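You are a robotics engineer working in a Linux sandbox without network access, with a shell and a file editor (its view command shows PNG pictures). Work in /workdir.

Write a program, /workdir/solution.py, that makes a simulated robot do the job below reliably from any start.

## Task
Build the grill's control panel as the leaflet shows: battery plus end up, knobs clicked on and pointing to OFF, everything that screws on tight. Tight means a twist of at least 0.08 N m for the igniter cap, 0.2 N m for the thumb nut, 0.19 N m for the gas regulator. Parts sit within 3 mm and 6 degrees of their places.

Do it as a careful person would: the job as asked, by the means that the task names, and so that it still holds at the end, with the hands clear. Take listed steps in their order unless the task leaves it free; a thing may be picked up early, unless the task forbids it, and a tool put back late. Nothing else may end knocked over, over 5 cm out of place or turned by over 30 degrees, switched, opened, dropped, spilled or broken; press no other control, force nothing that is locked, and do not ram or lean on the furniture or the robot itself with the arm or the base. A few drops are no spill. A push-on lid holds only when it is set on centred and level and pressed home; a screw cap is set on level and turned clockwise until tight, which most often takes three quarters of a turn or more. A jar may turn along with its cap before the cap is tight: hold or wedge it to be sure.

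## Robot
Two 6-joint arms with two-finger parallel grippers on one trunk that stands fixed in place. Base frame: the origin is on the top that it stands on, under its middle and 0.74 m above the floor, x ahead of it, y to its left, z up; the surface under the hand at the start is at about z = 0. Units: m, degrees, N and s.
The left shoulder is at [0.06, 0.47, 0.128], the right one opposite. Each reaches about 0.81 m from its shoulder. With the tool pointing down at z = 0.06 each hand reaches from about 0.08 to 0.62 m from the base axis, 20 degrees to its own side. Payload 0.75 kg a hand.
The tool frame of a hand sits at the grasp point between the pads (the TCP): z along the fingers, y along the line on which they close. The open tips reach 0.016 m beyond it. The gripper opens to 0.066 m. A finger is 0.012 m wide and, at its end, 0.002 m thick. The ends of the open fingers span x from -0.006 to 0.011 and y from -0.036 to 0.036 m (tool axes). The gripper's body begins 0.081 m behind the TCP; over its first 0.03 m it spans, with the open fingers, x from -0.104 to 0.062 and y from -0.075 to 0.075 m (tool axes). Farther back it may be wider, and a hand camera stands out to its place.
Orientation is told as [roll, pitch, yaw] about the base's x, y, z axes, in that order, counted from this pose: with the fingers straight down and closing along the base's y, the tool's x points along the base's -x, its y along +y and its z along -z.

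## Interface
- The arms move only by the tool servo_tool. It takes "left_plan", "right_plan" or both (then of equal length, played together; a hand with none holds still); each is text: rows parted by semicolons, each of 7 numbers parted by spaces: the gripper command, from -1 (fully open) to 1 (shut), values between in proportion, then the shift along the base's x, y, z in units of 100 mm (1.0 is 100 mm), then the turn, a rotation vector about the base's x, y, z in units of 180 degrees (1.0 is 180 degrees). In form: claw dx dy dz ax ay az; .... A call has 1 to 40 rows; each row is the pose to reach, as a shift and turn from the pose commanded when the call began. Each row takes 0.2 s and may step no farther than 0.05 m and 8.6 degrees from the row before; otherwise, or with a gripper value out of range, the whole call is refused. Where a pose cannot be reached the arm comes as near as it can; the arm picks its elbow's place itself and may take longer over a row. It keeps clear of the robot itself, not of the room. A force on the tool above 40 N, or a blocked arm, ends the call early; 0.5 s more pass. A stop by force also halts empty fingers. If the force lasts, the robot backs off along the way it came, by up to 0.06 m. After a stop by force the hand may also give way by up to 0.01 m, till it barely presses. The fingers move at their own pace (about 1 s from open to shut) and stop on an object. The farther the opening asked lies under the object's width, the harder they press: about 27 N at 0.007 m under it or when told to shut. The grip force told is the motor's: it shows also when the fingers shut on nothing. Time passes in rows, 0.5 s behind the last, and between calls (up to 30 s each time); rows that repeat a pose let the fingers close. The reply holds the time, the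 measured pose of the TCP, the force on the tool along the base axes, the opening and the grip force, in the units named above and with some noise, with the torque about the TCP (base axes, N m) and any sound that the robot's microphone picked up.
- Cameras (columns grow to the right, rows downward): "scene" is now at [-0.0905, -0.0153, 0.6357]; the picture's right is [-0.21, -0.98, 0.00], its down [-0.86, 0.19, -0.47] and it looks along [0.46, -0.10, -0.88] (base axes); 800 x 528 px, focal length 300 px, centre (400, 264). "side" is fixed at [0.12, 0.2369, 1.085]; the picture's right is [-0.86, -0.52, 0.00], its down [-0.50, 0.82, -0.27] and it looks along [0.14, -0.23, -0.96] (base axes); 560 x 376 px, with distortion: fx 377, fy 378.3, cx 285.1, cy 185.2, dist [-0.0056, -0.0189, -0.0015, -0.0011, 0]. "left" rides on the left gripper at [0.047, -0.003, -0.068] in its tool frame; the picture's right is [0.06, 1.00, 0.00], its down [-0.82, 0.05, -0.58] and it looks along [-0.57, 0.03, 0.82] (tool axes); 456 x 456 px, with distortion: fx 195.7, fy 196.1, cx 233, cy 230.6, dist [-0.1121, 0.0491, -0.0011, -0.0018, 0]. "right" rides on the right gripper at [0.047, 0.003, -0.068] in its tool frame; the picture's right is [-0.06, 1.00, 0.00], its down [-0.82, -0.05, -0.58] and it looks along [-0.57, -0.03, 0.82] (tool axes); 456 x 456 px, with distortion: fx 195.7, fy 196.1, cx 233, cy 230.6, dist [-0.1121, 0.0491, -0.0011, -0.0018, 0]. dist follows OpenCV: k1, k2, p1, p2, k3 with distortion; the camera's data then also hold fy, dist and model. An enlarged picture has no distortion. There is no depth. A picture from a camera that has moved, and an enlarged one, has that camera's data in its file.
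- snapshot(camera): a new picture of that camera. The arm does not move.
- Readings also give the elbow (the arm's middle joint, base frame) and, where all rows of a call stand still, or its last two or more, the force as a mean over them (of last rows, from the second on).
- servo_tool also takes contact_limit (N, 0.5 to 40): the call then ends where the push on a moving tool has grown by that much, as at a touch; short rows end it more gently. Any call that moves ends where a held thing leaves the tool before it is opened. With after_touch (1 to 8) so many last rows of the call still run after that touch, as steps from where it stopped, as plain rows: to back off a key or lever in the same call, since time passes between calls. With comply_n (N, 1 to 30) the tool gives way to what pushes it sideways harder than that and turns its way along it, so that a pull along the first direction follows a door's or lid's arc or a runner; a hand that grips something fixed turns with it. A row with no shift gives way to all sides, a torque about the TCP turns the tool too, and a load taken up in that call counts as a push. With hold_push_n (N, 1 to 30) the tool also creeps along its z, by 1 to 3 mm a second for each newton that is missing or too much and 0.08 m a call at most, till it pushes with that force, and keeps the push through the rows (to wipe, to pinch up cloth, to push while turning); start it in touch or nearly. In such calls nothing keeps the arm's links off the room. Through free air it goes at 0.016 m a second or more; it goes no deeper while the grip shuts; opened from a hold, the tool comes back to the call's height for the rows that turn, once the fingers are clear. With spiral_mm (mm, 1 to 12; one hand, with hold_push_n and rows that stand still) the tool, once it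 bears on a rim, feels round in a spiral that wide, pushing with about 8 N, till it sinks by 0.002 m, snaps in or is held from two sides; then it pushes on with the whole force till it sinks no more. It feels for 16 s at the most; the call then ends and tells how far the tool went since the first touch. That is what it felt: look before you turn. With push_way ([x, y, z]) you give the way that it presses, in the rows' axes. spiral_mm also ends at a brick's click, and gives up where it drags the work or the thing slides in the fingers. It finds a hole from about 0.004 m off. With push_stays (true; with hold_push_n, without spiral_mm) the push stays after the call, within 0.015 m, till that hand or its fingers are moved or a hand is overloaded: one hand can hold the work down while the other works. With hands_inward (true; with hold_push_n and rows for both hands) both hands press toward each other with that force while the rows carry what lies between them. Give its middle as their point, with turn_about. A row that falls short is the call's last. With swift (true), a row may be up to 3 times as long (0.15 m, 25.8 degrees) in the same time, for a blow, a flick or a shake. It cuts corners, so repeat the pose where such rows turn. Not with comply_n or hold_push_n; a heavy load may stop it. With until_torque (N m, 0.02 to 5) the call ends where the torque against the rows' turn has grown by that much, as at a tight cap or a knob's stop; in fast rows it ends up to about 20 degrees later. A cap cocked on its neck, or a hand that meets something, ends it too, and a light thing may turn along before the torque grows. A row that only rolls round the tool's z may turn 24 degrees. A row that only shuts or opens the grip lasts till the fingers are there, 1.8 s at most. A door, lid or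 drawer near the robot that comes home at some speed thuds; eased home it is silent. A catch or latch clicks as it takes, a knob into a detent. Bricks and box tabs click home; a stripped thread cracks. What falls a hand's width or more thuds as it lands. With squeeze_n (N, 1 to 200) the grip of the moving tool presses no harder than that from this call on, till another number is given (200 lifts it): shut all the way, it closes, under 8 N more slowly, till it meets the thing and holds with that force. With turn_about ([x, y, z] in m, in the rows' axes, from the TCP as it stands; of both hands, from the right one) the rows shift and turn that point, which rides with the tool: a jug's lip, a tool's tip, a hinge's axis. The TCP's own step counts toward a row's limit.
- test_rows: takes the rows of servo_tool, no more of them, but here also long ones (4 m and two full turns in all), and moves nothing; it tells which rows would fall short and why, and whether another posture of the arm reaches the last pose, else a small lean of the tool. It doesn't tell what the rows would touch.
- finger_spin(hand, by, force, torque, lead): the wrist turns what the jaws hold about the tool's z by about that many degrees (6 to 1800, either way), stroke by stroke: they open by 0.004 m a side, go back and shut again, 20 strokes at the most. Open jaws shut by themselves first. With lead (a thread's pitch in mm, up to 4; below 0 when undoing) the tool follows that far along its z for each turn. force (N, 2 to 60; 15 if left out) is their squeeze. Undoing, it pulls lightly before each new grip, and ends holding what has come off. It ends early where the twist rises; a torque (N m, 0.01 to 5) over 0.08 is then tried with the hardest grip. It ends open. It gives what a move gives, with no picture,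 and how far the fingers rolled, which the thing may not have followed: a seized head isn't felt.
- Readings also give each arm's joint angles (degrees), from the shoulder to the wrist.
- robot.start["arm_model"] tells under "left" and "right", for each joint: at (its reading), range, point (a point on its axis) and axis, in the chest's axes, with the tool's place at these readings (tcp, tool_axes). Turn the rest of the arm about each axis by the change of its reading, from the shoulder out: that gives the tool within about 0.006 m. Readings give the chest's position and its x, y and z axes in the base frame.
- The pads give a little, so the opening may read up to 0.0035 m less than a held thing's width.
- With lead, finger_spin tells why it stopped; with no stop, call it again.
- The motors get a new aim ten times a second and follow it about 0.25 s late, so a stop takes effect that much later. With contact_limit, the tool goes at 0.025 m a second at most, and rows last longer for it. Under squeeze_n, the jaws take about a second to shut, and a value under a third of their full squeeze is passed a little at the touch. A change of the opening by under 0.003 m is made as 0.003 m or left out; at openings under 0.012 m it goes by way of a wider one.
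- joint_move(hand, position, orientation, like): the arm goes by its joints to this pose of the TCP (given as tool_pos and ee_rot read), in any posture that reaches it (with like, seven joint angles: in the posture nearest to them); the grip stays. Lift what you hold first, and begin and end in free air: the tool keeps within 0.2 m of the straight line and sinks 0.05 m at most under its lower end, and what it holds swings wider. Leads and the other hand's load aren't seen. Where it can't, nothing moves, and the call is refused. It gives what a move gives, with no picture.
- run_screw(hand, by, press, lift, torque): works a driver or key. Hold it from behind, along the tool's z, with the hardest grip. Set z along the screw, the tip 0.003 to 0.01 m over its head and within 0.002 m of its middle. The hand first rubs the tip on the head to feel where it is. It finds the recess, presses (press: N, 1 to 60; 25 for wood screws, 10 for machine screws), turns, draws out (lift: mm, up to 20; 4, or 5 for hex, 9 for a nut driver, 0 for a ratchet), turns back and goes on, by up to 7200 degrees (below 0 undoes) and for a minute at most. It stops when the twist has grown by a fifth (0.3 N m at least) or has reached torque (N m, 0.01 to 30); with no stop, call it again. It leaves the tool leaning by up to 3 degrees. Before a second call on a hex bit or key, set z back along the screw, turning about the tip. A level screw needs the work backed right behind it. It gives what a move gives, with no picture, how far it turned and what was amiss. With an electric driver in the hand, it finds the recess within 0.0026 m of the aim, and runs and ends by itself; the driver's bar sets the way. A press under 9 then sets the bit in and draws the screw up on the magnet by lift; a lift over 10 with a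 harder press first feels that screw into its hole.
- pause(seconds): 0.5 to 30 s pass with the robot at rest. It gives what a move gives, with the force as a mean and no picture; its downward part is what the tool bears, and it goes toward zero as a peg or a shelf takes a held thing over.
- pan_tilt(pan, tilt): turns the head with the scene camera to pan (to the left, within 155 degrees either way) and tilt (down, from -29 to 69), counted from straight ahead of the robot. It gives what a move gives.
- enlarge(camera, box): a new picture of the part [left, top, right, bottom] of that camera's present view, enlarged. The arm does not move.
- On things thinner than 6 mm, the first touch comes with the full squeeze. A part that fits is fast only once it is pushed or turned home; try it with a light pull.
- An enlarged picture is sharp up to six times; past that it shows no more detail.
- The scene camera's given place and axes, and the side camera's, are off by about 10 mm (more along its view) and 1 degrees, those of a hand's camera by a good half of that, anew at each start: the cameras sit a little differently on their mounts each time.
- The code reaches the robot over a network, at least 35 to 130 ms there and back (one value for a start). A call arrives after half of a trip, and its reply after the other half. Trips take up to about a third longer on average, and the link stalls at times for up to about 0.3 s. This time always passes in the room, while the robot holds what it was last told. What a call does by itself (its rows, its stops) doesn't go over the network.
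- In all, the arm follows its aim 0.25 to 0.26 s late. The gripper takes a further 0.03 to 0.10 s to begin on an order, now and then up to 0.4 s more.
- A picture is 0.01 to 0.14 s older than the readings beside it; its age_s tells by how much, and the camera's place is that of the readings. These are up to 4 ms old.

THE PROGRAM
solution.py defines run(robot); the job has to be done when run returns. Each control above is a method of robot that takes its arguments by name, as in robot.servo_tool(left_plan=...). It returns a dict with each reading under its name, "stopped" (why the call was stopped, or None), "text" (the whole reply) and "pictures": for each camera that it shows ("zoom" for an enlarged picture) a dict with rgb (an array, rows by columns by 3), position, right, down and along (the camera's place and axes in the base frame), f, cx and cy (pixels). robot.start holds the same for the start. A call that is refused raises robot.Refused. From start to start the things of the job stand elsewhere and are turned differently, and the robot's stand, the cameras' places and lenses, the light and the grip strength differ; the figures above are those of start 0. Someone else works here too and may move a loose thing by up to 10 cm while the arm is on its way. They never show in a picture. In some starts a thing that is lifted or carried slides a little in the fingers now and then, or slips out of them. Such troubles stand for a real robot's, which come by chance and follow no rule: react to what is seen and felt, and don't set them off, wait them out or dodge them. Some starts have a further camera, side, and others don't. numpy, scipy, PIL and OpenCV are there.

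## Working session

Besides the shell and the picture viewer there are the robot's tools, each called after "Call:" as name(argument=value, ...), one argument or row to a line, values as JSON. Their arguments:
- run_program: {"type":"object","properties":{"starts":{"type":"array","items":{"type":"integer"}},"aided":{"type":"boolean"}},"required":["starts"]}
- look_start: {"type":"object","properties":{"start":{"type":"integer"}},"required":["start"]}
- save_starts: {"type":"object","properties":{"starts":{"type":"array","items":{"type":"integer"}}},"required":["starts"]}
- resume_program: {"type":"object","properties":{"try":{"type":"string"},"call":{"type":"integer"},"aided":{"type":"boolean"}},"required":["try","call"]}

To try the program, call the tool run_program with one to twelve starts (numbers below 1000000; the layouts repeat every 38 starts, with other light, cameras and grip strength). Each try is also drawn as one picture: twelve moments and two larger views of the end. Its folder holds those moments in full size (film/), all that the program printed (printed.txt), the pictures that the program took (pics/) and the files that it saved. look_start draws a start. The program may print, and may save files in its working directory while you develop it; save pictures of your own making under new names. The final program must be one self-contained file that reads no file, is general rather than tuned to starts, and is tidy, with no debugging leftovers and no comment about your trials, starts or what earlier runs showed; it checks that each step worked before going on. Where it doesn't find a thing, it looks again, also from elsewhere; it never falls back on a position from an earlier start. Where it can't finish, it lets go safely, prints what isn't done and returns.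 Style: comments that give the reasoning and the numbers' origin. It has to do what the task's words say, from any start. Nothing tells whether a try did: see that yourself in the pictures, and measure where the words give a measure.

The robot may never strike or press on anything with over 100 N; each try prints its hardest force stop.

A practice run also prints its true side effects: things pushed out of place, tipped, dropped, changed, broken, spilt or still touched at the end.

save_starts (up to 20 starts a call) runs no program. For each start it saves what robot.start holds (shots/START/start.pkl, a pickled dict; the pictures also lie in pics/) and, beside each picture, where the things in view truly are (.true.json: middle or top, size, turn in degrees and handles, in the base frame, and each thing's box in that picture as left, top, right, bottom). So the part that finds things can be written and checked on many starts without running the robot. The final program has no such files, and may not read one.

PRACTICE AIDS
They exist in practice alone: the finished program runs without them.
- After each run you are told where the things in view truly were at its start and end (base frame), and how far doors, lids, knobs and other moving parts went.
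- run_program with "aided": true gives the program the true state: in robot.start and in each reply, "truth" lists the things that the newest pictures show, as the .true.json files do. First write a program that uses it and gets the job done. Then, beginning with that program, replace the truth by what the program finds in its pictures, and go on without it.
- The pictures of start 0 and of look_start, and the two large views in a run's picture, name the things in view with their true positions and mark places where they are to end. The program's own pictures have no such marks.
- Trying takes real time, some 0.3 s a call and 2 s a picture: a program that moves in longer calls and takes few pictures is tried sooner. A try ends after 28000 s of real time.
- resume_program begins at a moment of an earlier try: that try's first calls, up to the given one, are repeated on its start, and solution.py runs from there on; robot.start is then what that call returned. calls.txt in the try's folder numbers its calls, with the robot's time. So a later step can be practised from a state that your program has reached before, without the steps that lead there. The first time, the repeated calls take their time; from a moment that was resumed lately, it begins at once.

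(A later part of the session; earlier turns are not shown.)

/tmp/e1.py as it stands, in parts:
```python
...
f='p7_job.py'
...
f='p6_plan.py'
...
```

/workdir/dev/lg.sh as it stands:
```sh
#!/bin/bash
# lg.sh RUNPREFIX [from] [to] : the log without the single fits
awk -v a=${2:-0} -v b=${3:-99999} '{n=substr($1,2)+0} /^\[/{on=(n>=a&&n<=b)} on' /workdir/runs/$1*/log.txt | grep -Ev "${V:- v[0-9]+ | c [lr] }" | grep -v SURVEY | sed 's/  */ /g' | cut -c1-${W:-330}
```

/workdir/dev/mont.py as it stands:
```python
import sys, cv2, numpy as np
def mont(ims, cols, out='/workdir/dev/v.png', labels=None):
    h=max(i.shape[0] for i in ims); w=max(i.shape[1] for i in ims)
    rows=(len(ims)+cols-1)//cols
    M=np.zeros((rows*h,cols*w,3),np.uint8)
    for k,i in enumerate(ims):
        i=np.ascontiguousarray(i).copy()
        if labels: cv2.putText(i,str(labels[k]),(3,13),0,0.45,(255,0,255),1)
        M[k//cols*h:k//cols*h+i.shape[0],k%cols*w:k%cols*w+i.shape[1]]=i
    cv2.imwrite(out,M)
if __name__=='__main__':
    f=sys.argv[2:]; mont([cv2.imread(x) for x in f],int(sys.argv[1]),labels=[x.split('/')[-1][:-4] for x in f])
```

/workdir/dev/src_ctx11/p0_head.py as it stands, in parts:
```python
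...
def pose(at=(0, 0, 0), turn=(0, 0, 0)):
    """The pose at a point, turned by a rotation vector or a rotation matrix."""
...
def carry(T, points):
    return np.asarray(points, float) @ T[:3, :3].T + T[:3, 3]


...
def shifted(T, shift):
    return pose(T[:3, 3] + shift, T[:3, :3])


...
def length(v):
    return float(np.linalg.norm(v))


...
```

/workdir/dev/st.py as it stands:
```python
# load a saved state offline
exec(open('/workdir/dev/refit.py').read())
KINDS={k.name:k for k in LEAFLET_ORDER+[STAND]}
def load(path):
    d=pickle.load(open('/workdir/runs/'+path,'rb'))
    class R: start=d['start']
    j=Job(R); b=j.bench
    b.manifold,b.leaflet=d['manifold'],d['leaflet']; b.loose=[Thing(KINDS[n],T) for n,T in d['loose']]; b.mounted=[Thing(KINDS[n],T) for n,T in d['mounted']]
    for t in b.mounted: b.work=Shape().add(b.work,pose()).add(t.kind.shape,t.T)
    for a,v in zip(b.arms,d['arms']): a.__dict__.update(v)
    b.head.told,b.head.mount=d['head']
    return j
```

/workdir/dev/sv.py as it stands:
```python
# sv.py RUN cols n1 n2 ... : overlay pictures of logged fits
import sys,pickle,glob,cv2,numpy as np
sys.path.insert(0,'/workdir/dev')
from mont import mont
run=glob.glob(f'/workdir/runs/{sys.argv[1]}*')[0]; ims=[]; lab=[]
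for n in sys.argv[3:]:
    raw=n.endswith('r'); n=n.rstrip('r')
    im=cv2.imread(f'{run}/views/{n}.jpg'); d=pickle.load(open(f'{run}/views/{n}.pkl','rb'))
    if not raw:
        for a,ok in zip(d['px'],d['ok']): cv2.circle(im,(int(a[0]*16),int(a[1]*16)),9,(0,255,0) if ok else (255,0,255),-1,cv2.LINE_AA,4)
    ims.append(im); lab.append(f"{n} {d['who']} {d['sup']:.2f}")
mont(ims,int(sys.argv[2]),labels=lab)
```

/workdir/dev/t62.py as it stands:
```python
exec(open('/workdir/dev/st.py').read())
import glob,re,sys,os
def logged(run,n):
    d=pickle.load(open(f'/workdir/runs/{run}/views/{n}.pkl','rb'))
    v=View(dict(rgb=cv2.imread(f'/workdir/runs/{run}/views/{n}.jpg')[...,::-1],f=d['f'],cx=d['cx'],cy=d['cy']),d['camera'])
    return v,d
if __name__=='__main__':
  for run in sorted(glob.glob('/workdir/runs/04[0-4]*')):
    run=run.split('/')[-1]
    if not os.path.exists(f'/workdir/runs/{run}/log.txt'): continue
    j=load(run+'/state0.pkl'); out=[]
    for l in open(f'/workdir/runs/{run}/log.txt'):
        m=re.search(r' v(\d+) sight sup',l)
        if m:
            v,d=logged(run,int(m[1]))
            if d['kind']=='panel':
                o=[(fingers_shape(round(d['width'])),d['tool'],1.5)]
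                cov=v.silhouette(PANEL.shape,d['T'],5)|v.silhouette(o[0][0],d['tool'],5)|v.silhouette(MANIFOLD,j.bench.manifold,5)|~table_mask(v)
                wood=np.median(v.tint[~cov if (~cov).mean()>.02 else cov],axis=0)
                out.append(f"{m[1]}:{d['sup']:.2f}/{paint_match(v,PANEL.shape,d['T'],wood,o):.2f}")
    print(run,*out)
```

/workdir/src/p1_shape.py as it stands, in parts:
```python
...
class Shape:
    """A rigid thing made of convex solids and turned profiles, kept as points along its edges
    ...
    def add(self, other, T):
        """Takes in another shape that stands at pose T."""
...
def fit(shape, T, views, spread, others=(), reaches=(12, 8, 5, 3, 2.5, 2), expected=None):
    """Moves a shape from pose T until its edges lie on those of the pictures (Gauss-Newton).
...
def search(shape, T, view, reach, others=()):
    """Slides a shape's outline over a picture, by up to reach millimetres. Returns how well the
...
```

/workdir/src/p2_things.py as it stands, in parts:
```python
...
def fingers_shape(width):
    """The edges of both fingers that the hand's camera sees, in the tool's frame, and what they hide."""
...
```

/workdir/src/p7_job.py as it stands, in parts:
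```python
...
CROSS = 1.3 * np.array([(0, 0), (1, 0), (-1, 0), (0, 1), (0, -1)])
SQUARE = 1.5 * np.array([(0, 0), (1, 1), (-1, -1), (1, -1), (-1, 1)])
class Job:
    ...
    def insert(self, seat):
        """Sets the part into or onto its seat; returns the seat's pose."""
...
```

```bash
cd /workdir; n=$(grep -n "PICK battery" runs/049_start91/log.txt | head -1 | sed 's/.*\[\([0-9]*\)\] PICK.*/\1/'); V='^$' W=190 dev/lg.sh 049_start91 $n 1150 | grep -vE " c [lr] " | head -120
```

```text
[790] PICK battery left final True cost 56.49 w 14 [128. 104. -0.2] tilt 0.26 q [-68.1 12.1 110.5 -22.4 61.8 -71.7]
[793] v315 sight sup 0.85 106 moved [ 1.3 -1.2 0.4 0.1 0.2 0.1]
[796] v316 sight sup 0.88 108 moved [-0. 0. -0.2 -0.1 0. 0. ]
[802] v317 sight_held sup 0.74 81 moved [ 0. 0.1 0.1 -0. -0. -0. ]
[802] v318 sight_held sup 0.81 80 moved [29.1 0.4 29.4 0.3 48.1 -0.9]
[802] held True [ 0.2 0.1 -1.1 0.1 -0.2 -0.4] w 12.6 true-est [1.7 3.2 0. ] 1
[802] picked w 12.6 F 32.9 hold-nominal [ 0.2 0.1 -1.1 0.1 -0.2 -0.4]
[802] ALIGN [133. 0. 30.] q [ -55.3 25.6 83.3 -14.3 55.4 -137.2]
[804] v319 sight_held sup 0.88 81 moved [-0. 0.1 -0. -0.1 -0. -0.1]
[804] v320 sight_held sup 0.92 79 moved [29.2 0.4 29.3 0.3 48.1 -1. ]
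[804] held True [ 0.2 0.2 -1.1 -0. -0.2 -0.5] w 12.6 true-est [0.1 2.1 0.4] 1
[805] v321 sight_work sup 0.61 688 moved [ 0.2 0.1 1. -0.2 -0.2 -0.3]
[806] v322 sight_seat sup 0.33 167 moved [ 0.5 -0.1 0. 0. 0.2 -0. ]
[807] aligned [-0.1 2.3 59.6 0.1 0.1 0.5] hold-nominal [ 0.2 0.2 -1.1 -0. -0.2 -0.5] TRUE [131. 1.6 116. ] foot 91 yaw 3 tilt 0
[809] v323 sight_held sup 0.92 81 moved [ 0. 0.1 0.1 -0.1 0.1 -0.1]
[809] held True [ 0.2 0.3 -1. -0.1 -0.1 -0.6] w 12.6 true-est [ 1.1 2.9 -0.3] 0
[814] hover [ 1. -0.2 0.2 0.1 0. 0.4] el 77.52 TRUE [133. 2.6 102. ] foot 77 yaw 3 tilt 0
[815] lowered 40.16 [ 3.3 -4. 40.2 -1.3 -0.7 -0. ] F [ 1.6 -1.1 8.5] TRUE [134.9 4.7 97. ] foot 71 yaw 4 tilt 2
[818] v324 sight_held sup 0.56 81 moved [ 0.2 -0.3 -0.4 0.2 -0.2 0.2]
[818] v325 sight_held sup 0.71 53 moved [17.5 0.3 29.9 0. 36.8 -0.1]
[818] held True [-11.5 0.6 -0.3 -0. -11.3 -0.7] w 12.6 true-est [ 6.9 2.1 -3.6] 4
[824] hover [-1.6 -0.6 -0. 0.1 0.4 -0.4] el 87.94 TRUE [135.1 0.7 108. ] foot 82 yaw 4 tilt 7
[826] lowered 34.02 [ 1. -4.4 34. -1.4 -0.3 0.5] F [ 1.1 -1.2 12.8] TRUE [137. 2.8 97. ] foot 71 yaw 6 tilt 5
[829] v326 sight_held sup 0.63 49 moved [ 0.1 -0. -0. -0.1 -0. -0.1]
[829] v327 sight_held sup 0.79 63 moved [32.9 -0.5 34.5 -0. 52.1 0.2]
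[829] held True [-4.5 0.1 -3.9 -0. -7.2 -0.5] w 12.4 true-est [-0.3 3.8 0.3] 3
[835] hover [-0.3 -0.1 0.4 -0.2 -0.1 -0.5] el 84.93 TRUE [134. 1.7 102. ] foot 76 yaw 6 tilt 1
[841] lowered 0.66 [ 0.6 -0. 0.7 -0.2 0. 0.6] F [-5.5 9.2 4.4] TRUE [134. 1.7 57. ] foot 31 yaw 17 tilt 2
[841] SUNK battery True
[845] v328 sight_work sup 0.71 784 moved [ 0.2 0.4 1. 0.1 0.2 -0.2]
[846] v329 inspect sup 0.58 74 moved [ 0.1 -0.4 -0.2 0.1 0. -0. ]
[846] v330 inspect sup 0.59 74 moved [-0.6 -0.3 -0.2 0.1 0.1 -0. ]
[846] v331 inspect sup 0.56 74 moved [ 0.9 -0.4 -0.2 0.2 -0. -0. ]
[846] v332 inspect sup 0.31 74 moved [-0.2 -0.3 0.2 -0.3 -0.1 0. ]
[846] v333 inspect sup 0.78 74 moved [ 0.3 0. -0.4 0.4 0.1 -0. ]
[846] v334 inspect sup 0.77 74 moved [ 0.3 -0.9 -0.5 0.4 0.1 -0.1]
[846] v335 inspect sup 0.7 74 moved [ 0.2 -0.9 -1.5 0.4 0.1 -0.1]
[846] v336 inspect sup 0.53 74 moved [ 0.4 -0.8 -1.1 0.4 0.2 -0.1]
[846] v337 inspect sup 0.7 74 moved [-0. -0. -0.7 1.5 0.4 -0. ]
[846] v338 inspect sup 0.54 74 moved [ 0. -0. -0.9 1.4 0.7 -0. ]
[846] SETBACK the battery does not show in its seat TRUE [133.1 0.6 55. ] foot 30 yaw 15 tilt 0
[846] RECOVER
[850] v339 check_manifold sup 0.93 3465 moved [-0.6 0.2 0.1 -0.1 0.1 -0.1]
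[850] LOOKAT battery [325.7 8.6 57.1] 0.36
[854] v340 sight sup 0.93 86 moved [-1.8 0.7 -0.7 0.3 0.6 -0. ]
[854] LOOKAT battery [324.1 9.1 56.4] 0.61
[855] ! test_rows {} {'right hand would fall short': 'row 20, 21, 22, 23, 24, 25, 26, 27, 28, 29, 30 (row 20: the arm would meet the other arm; short by 0.013 m and 2.0 degrees; no clear pos
[859] v341 sight sup 0.91 86 moved [ 0.3 -0.4 -0.4 -0.3 -1. 0. ]
[859] on work True [134. -0.1 55.9] 0.6 TRUE [133.1 0.6 55. ] foot 30 yaw 15 tilt 0
[890] riddles [[398.0, -604.0], [25.0, -614.0], [397.0, -603.0], [343.0, -131.0]] missing []
[892] PICK battery left final True cost 38.18 w 14 [324.2 8.7 30.9] tilt 0.6 q [-60. 38. 59.1 0.1 82.2 -74.5]
[895] v342 sight sup 0.95 85 moved [ 0.2 0.4 0. 0.5 0.5 -0. ]
[898] v343 sight sup 0.96 85 moved [ 0.3 0. -0.2 0. -0.1 -0. ]
[902] v344 sight_held sup 0.49 154 moved [-0.5 -0. -0.3 -0.1 0.3 0. ]
[902] v345 sight_held sup 0.7 60 moved [ 9.6 0.3 13.8 0. 19. -0.6]
[902] held False [ 1. -0. -0.5 -0. 0.2 -0. ] w 12.6 true-est [ 2.5 1.2 -0.2] 2
[906] SETBACK the battery does not show in the fingers TRUE [132.1 0.6 55. ] foot 30 yaw 16 tilt 0
[906] RECOVER
[908] v346 check_manifold sup 0.92 3473 moved [-0.4 1.9 -0.2 -0.1 0. -0.1]
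[908] LOOKAT battery [324. 9.2 56.4] 0.14
[912] v347 sight sup 0.96 85 moved [ 0.1 2.4 -0.5 0. -0.8 -0. ]
[912] LOOKAT battery [323.7 11.6 55.8] 0.71
[916] v348 sight sup 0.94 86 moved [-0. -0.6 -0.3 -0.2 0.5 -0. ]
[916] on work True [131.8 -0.3 55.6] 0.26 TRUE [132.1 0.6 55. ] foot 30 yaw 16 tilt 0
[946] riddles [[398.0, -604.0], [24.0, -614.0], [397.0, -603.0]] missing []
[948] PICK battery left final True cost 38.11 w 14 [324. 11. 30.6] tilt 0.26 q [-60. 38.4 58.5 0.1 82.8 -14.1]
[951] v349 sight sup 0.9 85 moved [-0.5 -0.3 0.5 0.3 0.4 -0. ]
[954] v350 sight sup 0.89 85 moved [ 0.3 -0.5 -0.2 -0.1 -0.1 0. ]
[954] SETBACK the battery is not where it was TRUE [132.1 0.6 55. ] foot 30 yaw 16 tilt 0
[954] RECOVER
[956] v351 check_manifold sup 0.91 3469 moved [-0.5 2. -0.1 -0.1 0.1 -0.2]
[956] LOOKAT battery [323.6 10.6 56.1] 0.28
[960] v352 sight sup 0.91 85 moved [-0.8 0.5 0.1 0.5 0.8 -0. ]
[960] LOOKAT battery [323.2 10.9 56.1] 1.25
[961] ! test_rows {} {'right hand would fall short': 'row 20, 21, 22, 23, 24, 25, 26, 27, 28, 29, 30 (row 20: the arm would meet the other arm; short by 0.029 m and 5.0 degrees; no clear pos
[965] v353 sight sup 0.94 86 moved [ 0.9 -0.8 -0.2 -0.6 -1.5 -0. ]
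[965] on work True [132.6 -0.7 56. ] 0.46 TRUE [132.1 0.6 55. ] foot 30 yaw 16 tilt 0
[995] riddles [[397.0, -604.0], [24.0, -614.0], [397.0, -603.0]] missing []
[997] PICK battery left final True cost 38.21 w 14 [323.6 10.4 31. ] tilt 0.46 q [-60.1 38.4 58.5 0.4 83. -44.2]
[1000] v354 sight sup 0.93 85 moved [ 0.1 0.4 -0. 0.2 0.6 0. ]
[1003] v355 sight sup 0.93 85 moved [ 0.1 -0.2 -0.1 -0.2 0.2 0. ]
[1003] SETBACK the battery is not where it was TRUE [132.1 0.6 55. ] foot 30 yaw 16 tilt 0
[1003] RECOVER
[1005] v356 check_manifold sup 0.92 3472 moved [-0.4 2. -0.2 -0.1 0.1 -0.1]
[1005] LOOKAT battery [323.8 10.7 56. ] 0.27
[1009] v357 sight sup 0.96 85 moved [ 0.1 -0.3 0.3 -0.5 -0.9 -0. ]
[1009] LOOKAT battery [323.5 10.7 56.3] 0.76
[1010] ! test_rows {} {'right hand would fall short': 'row 20, 21, 22, 23, 24, 25, 26, 27, 28, 29, 30 (row 20: the arm would meet the other arm; short by 0.017 m and 4.0 degrees; no clear po
[1014] v358 sight sup 0.92 85 moved [-0. -0.1 -0.4 0.6 0.4 0. ]
[1014] on work True [132.6 -0.5 55.8] 0.43 TRUE [132.1 0.6 55. ] foot 30 yaw 16 tilt 0
[1048] riddles [[397.0, -604.0], [24.0, -614.0], [397.0, -603.0]] missing []
[1050] PICK battery left final True cost 38.17 w 14 [323.8 10.5 30.8] tilt 0.43 q [-60.1 38.8 57.8 0.4 83.5 -44.2]
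[1053] v359 sight sup 0.94 85 moved [ 0.1 0.3 0.1 -0.1 0.5 0. ]
[1056] v360 sight sup 0.92 85 moved [-0.6 0.4 -0.1 0.1 0.2 0. ]
[1056] SETBACK the battery is not where it was TRUE [132.1 0.6 55. ] foot 30 yaw 16 tilt 0
[1056] RECOVER
[1058] v361 check_manifold sup 0.91 3469 moved [-0.5 2.1 -0.2 -0. 0. -0.1]
[1058] LOOKAT battery [324. 10.6 56. ] 0.36
[1062] v362 sight sup 0.92 86 moved [-0.4 0.6 -0.1 0.1 -0.3 -0. ]
[1062] LOOKAT battery [323.5 11.2 55.9] 0.37
[1063] ! test_rows {} {'left hand would fall short': 'row 21, 22, 23, 24, 25, 26, 27, 28, 29, 30 (row 21: the arm would meet the other arm; short by 0.016 m and 1.0 degrees; no clear posture
[1067] v363 sight sup 0.89 85 moved [ 0.1 -0.5 -0.1 -0.3 0.2 0. ]
[1067] on work True [132.1 -0.5 55.8] 0.2 TRUE [132.1 0.6 55. ] foot 30 yaw 16 tilt 0
[1098] riddles [[398.0, -604.0], [23.0, -614.0], [397.0, -603.0]] missing []
[1100] PICK battery left final True cost 38.24 w 14 [323.6 10.8 30.8] tilt 0.2 q [-60. 38.9 57.6 -0.1 83.7 -14. ]
[1103] v364 sight sup 0.9 87 moved [-0.5 0. 0.8 0.3 0.3 -0. ]
[1107] v365 sight sup 0.88 85 moved [ 0.7 -0.3 -0.6 -0.2 -0.3 -0. ]
[1112] v366 sight_held sup 0.54 162 moved [-0.1 0.2 0. -0.2 -0.1 0. ]
[1112] v367 sight_held sup 0.59 54 moved [11.2 0.1 11. 0. 17.1 -0.1]
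[1112] held True [ 1.1 0.2 0.3 -0.2 0.1 0.1] w 12.6 true-est [ 2.2 -2.1 0.4] 1
[1112] picked w 12.6 F 33.3 hold-nominal [ 1.1 0.2 0.3 -0.2 0.1 0.1]
[1112] ALIGN [133. 0. 30.] q [-59.8 38.8 57.9 -0. 83.1 -43.8]
[1114] v368 sight_held sup 0.85 161 moved [-0.4 0.3 0.2 -0.4 -0.3 0. ]
[1114] v369 sight_held sup 0.88 160 moved [36.5 0.4 18.1 -0.4 47.8 -0.2]
[1114] held True [ 0.7 0.5 0.5 -0.6 -0.2 0.1] w 12.6 true-est [ 3.6 -1.2 0.8] 1
[1115] v370 sight_work sup 0.73 1289 moved [ 1.1 -0.1 0.2 -0.2 -0.2 -0.3]
[1116] v371 sight_seat sup 0.28 140 moved [-0. -0.2 0. 0. -0. 0. ]
[1117] aligned [ 0.8 -0.2 55.8 0.1 0.5 0.2] hold-nominal [ 0.7 0.5 0.5 -0.6 -0.2 0.1] TRUE [133. 2.6 111. ] foot 86 yaw 46 tilt 0
[1119] v372 sight_held sup 0.86 161 moved [ 0.1 0. 0.1 0. 0.1 -0. ]
[1119] v373 sight_held sup 0.86 160 moved [36.9 0.1 18.6 -0.1 48.4 -0. ]
```

```bash
cd /workdir; python3 dev/sv.py 049_start91 4 321 322 322r 325 333 333r 344 350r 355r 365r 371 371r
```

```text
(no output)
```

View /workdir/dev/v.png

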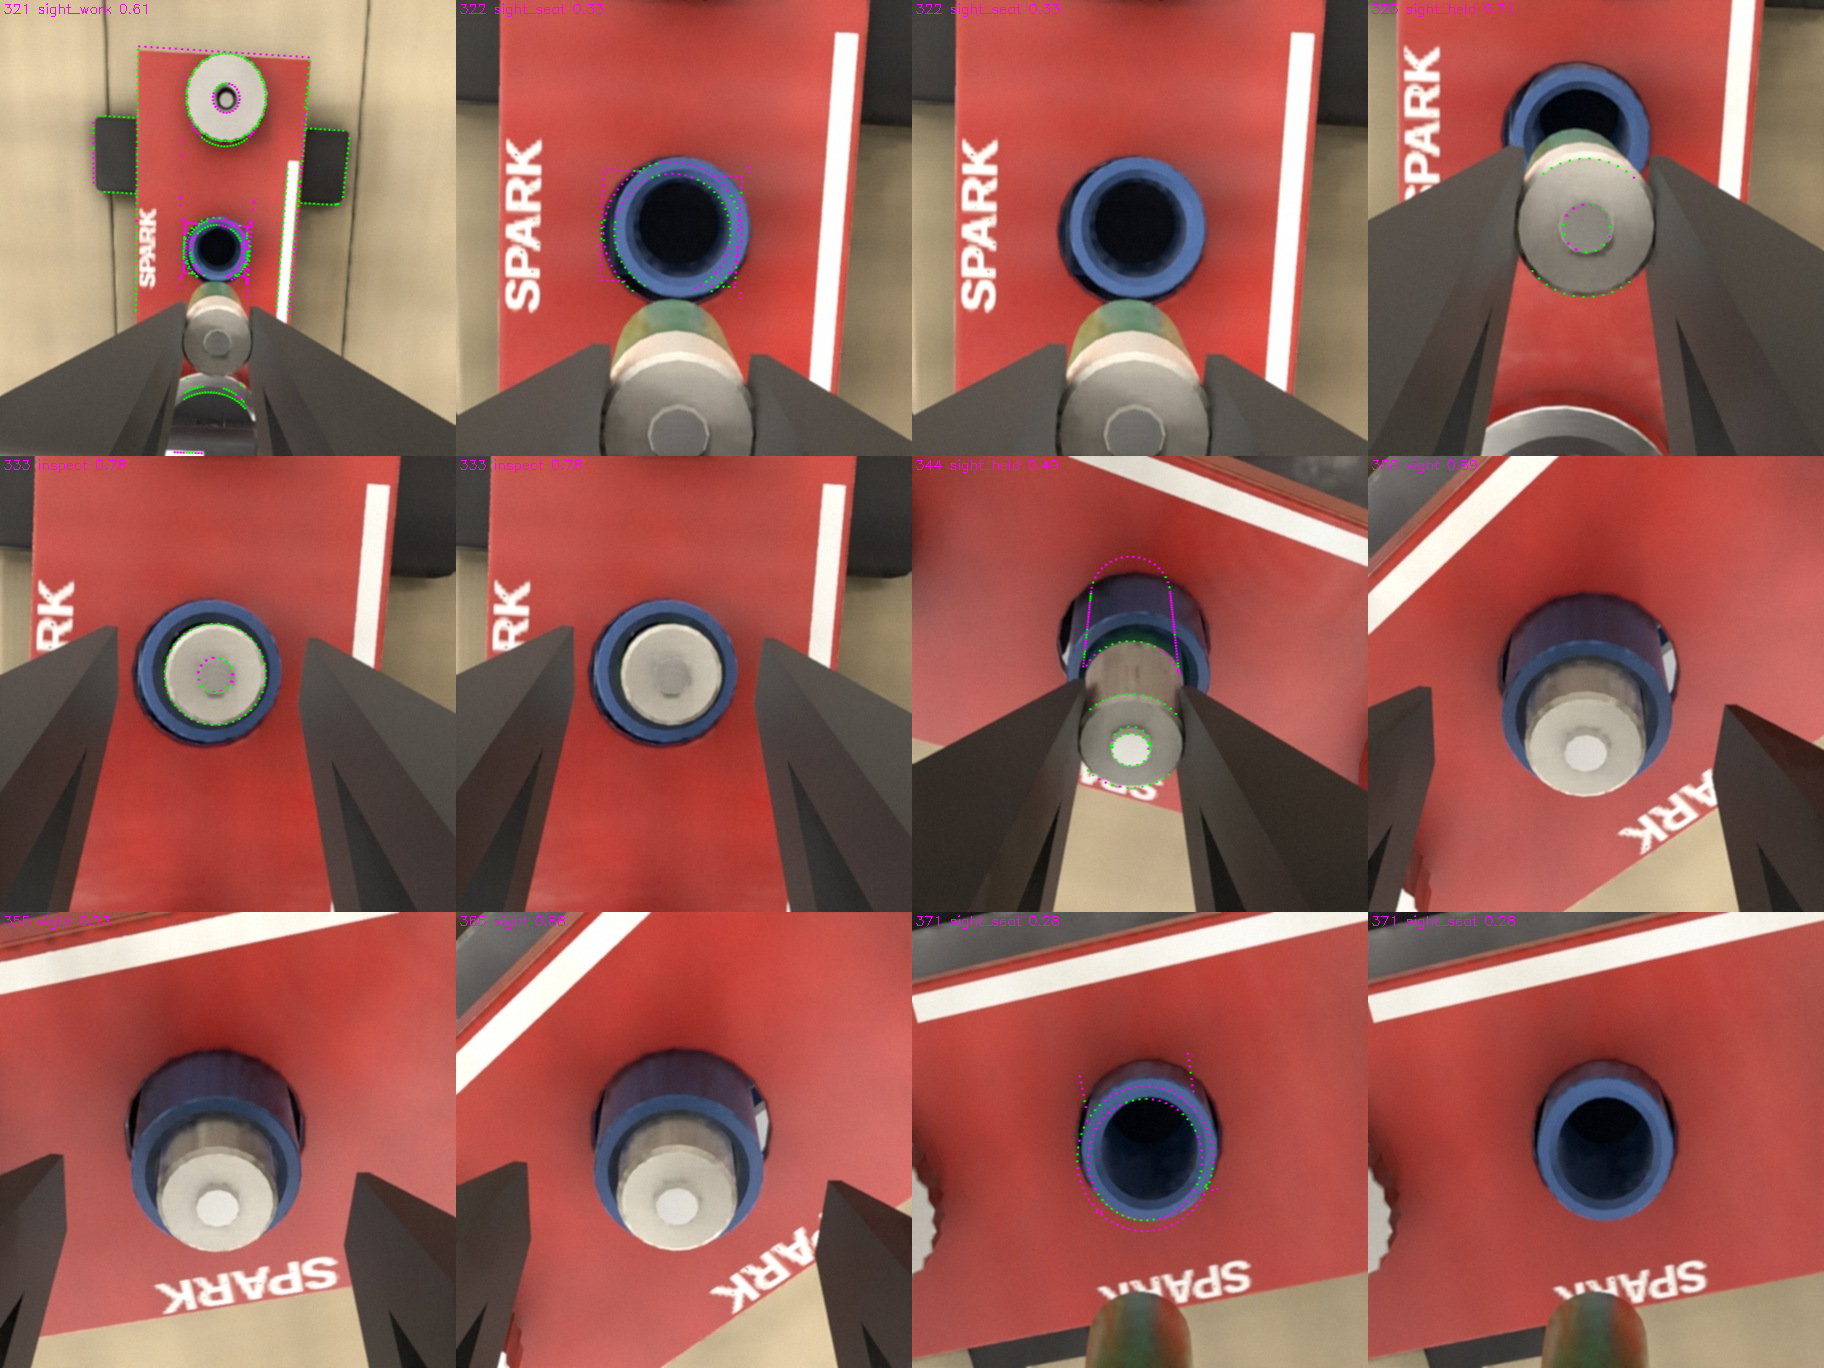

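```bash
cd /workdir; cat > dev/t73.py <<'E'
exec(open('/workdir/dev/t62.py').read().split("if __name__")[0])
import time
rows=[]
def rim_of(kind):
    sh=Shape().add(kind.shape,pose()); sh.edges=sh.edges[sh.edges[:,2]>42]; sh.walls=sh.walls[sh.walls[:,2]>42]; return sh
for run in sorted(glob.glob('/workdir/runs/04[0-9]*')):
    run=run.split('/')[-1]
    if not os.path.exists(f'/workdir/runs/{run}/log.txt'): continue
    for l in open(f'/workdir/runs/{run}/log.txt'):
        m=re.search(r' v(\d+) sight_seat sup',l)
        if not m: continue
        v,d=logged(run,int(m[1])); k=KINDS[d['kind']]; host=k.onto; G=d['guess']
        nominal=d['tool']
        o=[(fingers_shape(round(d['width'])),d['tool'],1.5)]
        sh=rim_of(host)
        fits=[fit(sh,shifted(G,np.r_[a,0]),[v],(1.5,1.5,0.7,0.3,0.3,0.3),o,(8,5,3,2),G) for a in np.vstack([CROSS,SQUARE[1:]])]
        b=max(fits,key=lambda f:f.support)
        top=lambda T:carry(T,Z*host.height)
        rows.append((d['kind'],run[:3]+run[9:],m[1],round(d['sup'],2),round(b.support,2),b.count,(top(b.T)-top(d['T'])).round(1),(top(b.T)-top(G)).round(1)))
for r in sorted(rows,key=lambda r:r[:1]+r[3:4]):
    if r[0]!='knob' or length(r[6][:2])>.4: print(*r)
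print(sum(r[0]=='knob' for r in rows))
E
python3 dev/t73.py
```

```text
battery 04015 260 0.0 0.37 83 [ 0.5 -0.3  0. ] [ 0.5 -0.3  0. ]
battery 04991 371 0.28 0.74 121 [-1.2  0.9 -0.6] [-1.3  0.7 -0.6]
battery 04991 322 0.33 0.7 121 [-1.5 -0.8 -0.5] [-0.8 -0.9 -0.5]
battery 04886 431 0.38 0.32 112 [-0.5 -0.4  0. ] [-0.1 -0.2  0. ]
battery 04977 319 0.47 0.68 121 [ 0.1 -0.  -0.4] [-0.3 -0.2 -0.4]
battery 0413 217 0.58 0.61 121 [-0.   0.2 -0.4] [-0.2 -0.1 -0.5]
battery 04979 300 0.6 0.72 121 [ 0.1  0.  -0.4] [-0.1  0.2 -0.4]
battery 04994 330 0.6 0.81 121 [ 0.   0.  -0.7] [-0.2 -0.2 -0.8]
battery 0411 241 0.63 0.59 121 [ 0.   0.2 -0.1] [-0.3 -0.3 -0.2]
battery 0417 216 0.63 0.67 121 [-0.1  0.2 -0.5] [-0.2 -0.1 -0.6]
battery 04976 316 0.66 0.83 121 [ 0.2  0.1 -0.6] [-0.2  0.  -0.6]
battery 04116 235 0.68 0.76 121 [ 0.1 -0.1 -0.5] [-0.4  0.  -0.6]
battery 04118 250 0.68 0.93 121 [ 0.   0.  -0.7] [-0.1  0.  -0.8]
battery 0410 233 0.72 0.85 121 [-0.1 -0.1 -0.8] [-0.3 -0.1 -0.9]
battery 04011 252 0.75 0.85 121 [0.  0.  0.1] [ 0.  -0.4  0.2]
battery 04978 314 0.75 0.87 121 [ 0.   0.1 -0.6] [-0.4  0.2 -0.7]
battery 04993 284 0.75 0.87 121 [ 0.   0.1 -0.6] [-0.   0.2 -0.7]
battery 04117 212 0.76 0.73 121 [ 0.1  0.  -0.3] [ 0.2  0.  -0.5]
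battery 04887 481 0.77 0.82 121 [ 0.1 -0.  -0.3] [-0.4 -0.2 -0.3]
battery 04990 318 0.77 0.91 121 [ 0.   0.  -0.4] [-0.1  0.  -0.5]
battery 04995 307 0.77 0.89 121 [ 0.1  0.  -0.5] [ 0.2  0.  -0.6]
battery 04992 300 0.81 0.87 141 [ 0.  -0.1 -0.3] [-0.1 -0.1 -0.4]
battery 04010 232 0.82 0.79 121 [ 0.1  0.1 -0.5] [-0.3  0.1 -0.6]
battery 04012 281 0.82 0.85 121 [ 0.   0.  -0.2] [-0.1 -0.1 -0.3]
battery 04119 229 0.83 0.88 121 [-0.   0.  -0.4] [-0.1  0.  -0.6]
battery 04014 308 0.84 0.93 121 [ 0.   0.  -0.3] [-0.1 -0.1 -0.4]
battery 04013 252 0.85 0.87 121 [ 0.1  0.1 -0.6] [ 0.1  0.2 -0.8]
battery 04887 442 0.85 0.88 121 [-0.1  0.  -0.3] [-0.6 -0.1 -0.4]
battery 0415 228 0.86 0.93 121 [ 0.   0.1 -0.4] [ 0.1 -0.  -0.5]
igniter cap 04977 341 0.6 0.93 121 [ 0.1  0.2 -1.2] [-0.1  0.  -1.3]
igniter cap 04118 278 0.69 0.94 121 [ 0. -0. -1.] [ 0.4  0.9 -1.1]
igniter cap 0410 260 0.71 0.97 121 [ 0.  -0.1 -1. ] [-0.1 -0.1 -1.2]
igniter cap 04993 316 0.74 0.93 121 [ 0.   0.1 -0.4] [ 0.4  0.8 -0.6]
igniter cap 04994 362 0.75 0.95 121 [ 0.   0.1 -0.6] [ 0.3  0.7 -0.8]
igniter cap 04886 454 0.76 0.83 121 [-0.1 -0.1 -0.5] [ 0.2  0.2 -0.6]
igniter cap 0413 234 0.77 0.97 121 [ 0.  -0.1 -0.6] [-0.   0.1 -0.8]
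igniter cap 04991 394 0.77 0.89 121 [ 0.2 -0.  -0.8] [ 0.  -0.7 -0.9]
igniter cap 04990 340 0.78 0.97 121 [-0.   0.  -0.5] [ 0.1  0.  -0.7]
igniter cap 04010 250 0.8 0.96 121 [ 0.  -0.  -0.3] [ 0.1  0.5 -0.5]
igniter cap 04116 262 0.8 0.91 121 [ 0.1 -0.1 -0.5] [-0.1  0.1 -0.7]
igniter cap 04992 332 0.8 0.92 121 [ 0.  -0.1 -0.4] [-0.1  0.  -0.5]
igniter cap 04014 326 0.81 0.93 121 [ 0.   0.1 -0.5] [ 0.2  0.2 -0.7]
igniter cap 04119 246 0.81 0.92 121 [-0.   0.  -0.5] [ 0.5  0.4 -0.7]
igniter cap 0417 233 0.81 0.91 121 [-0.  -0.1 -0.5] [-0.1 -0.  -0.8]
igniter cap 04978 336 0.81 0.95 121 [ 0.   0.1 -0.6] [-0.1 -0.2 -0.8]
igniter cap 04015 278 0.82 0.98 121 [ 0.   0.  -0.4] [-0.1  0.  -0.6]
igniter cap 0415 245 0.84 0.88 121 [ 0.1  0.  -0.7] [ 0.2  0.1 -0.8]
igniter cap 04976 348 0.84 0.95 121 [ 0.1  0.  -0.5] [-0.   0.1 -0.7]
igniter cap 04979 322 0.84 0.93 121 [ 0.1  0.  -0.6] [ 0.1  0.4 -0.7]
igniter cap 04011 270 0.86 0.99 121 [ 0.   0.  -0.1] [0.3 0.1 0. ]
igniter cap 04887 503 0.86 0.97 121 [ 0.  -0.  -0.3] [-0.6  0.5 -0.4]
igniter cap 04995 329 0.86 0.87 121 [ 0.1 -0.1 -0.7] [ 0.2 -0.1 -1. ]
igniter cap 04012 299 0.88 0.95 121 [ 0.   0.  -0.3] [ 0.4  0.4 -0.4]
igniter cap 04013 270 0.88 0.9 121 [ 0.1  0.1 -0.6] [-0.   0.1 -0.7]
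igniter cap 0411 258 0.92 0.96 121 [ 0.  -0.1 -0.2] [-0.1  0.1 -0.1]
igniter cap 04117 240 0.92 0.92 121 [ 0.1  0.  -0.7] [ 0.8  0.2 -0.9]
knob 04885 325 0.6 0.94 34 [-1.  -1.5  0.1] [-0.1 -0.   0.1]
100
```

```bash
cd /workdir; cat > dev/mv.py <<'E'
# mv.py cols RUN:n ... : overlay pictures of logged fits from several runs
import sys,pickle,glob,cv2,numpy as np
sys.path.insert(0,'/workdir/dev')
from mont import mont
ims=[]; lab=[]
for a in sys.argv[2:]:
    r,n=a.split(':'); run=f'/workdir/runs/{r[:3]}_start{r[3:]}'
    raw=n.endswith('r'); n=n.rstrip('r')
    im=cv2.imread(f'{run}/views/{n}.jpg'); d=pickle.load(open(f'{run}/views/{n}.pkl','rb'))
    if not raw:
        for p,ok in zip(d['px'],d['ok']): cv2.circle(im,(int(p[0]*16),int(p[1]*16)),9,(0,255,0) if ok else (255,0,255),-1,cv2.LINE_AA,4)
    ims.append(im); lab.append(f"{a} {d['who']} {d['sup']:.2f}")
mont(ims,int(sys.argv[1]),labels=lab)
E
python3 dev/mv.py 4 04015:260 04886:431 04977:319 0413:217; grep -h -A12 "PICK battery" runs/040_start15/log.txt runs/049_start77/log.txt | grep -E "PICK"
```

```text
[769] PICK battery left final True cost 87.8 w 14 [138.4 109.7   1.7] tilt 15.32 q [-70.9  13.4 107.4 -16.4  64.9 -78.8]
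[774] PICK battery left final True cost 53.79 w 14 [128.9 103.1  -0.2] tilt 0.29 q [-70.5  11.7 110.  -17.2  60.9 -76.8]
[830] PICK battery right final True cost 39.29 w 14 [184.8 -86.8  -0.2] tilt 0.16 q [ 69.   15.9 102.4   5.5  62.2  81.4]
```

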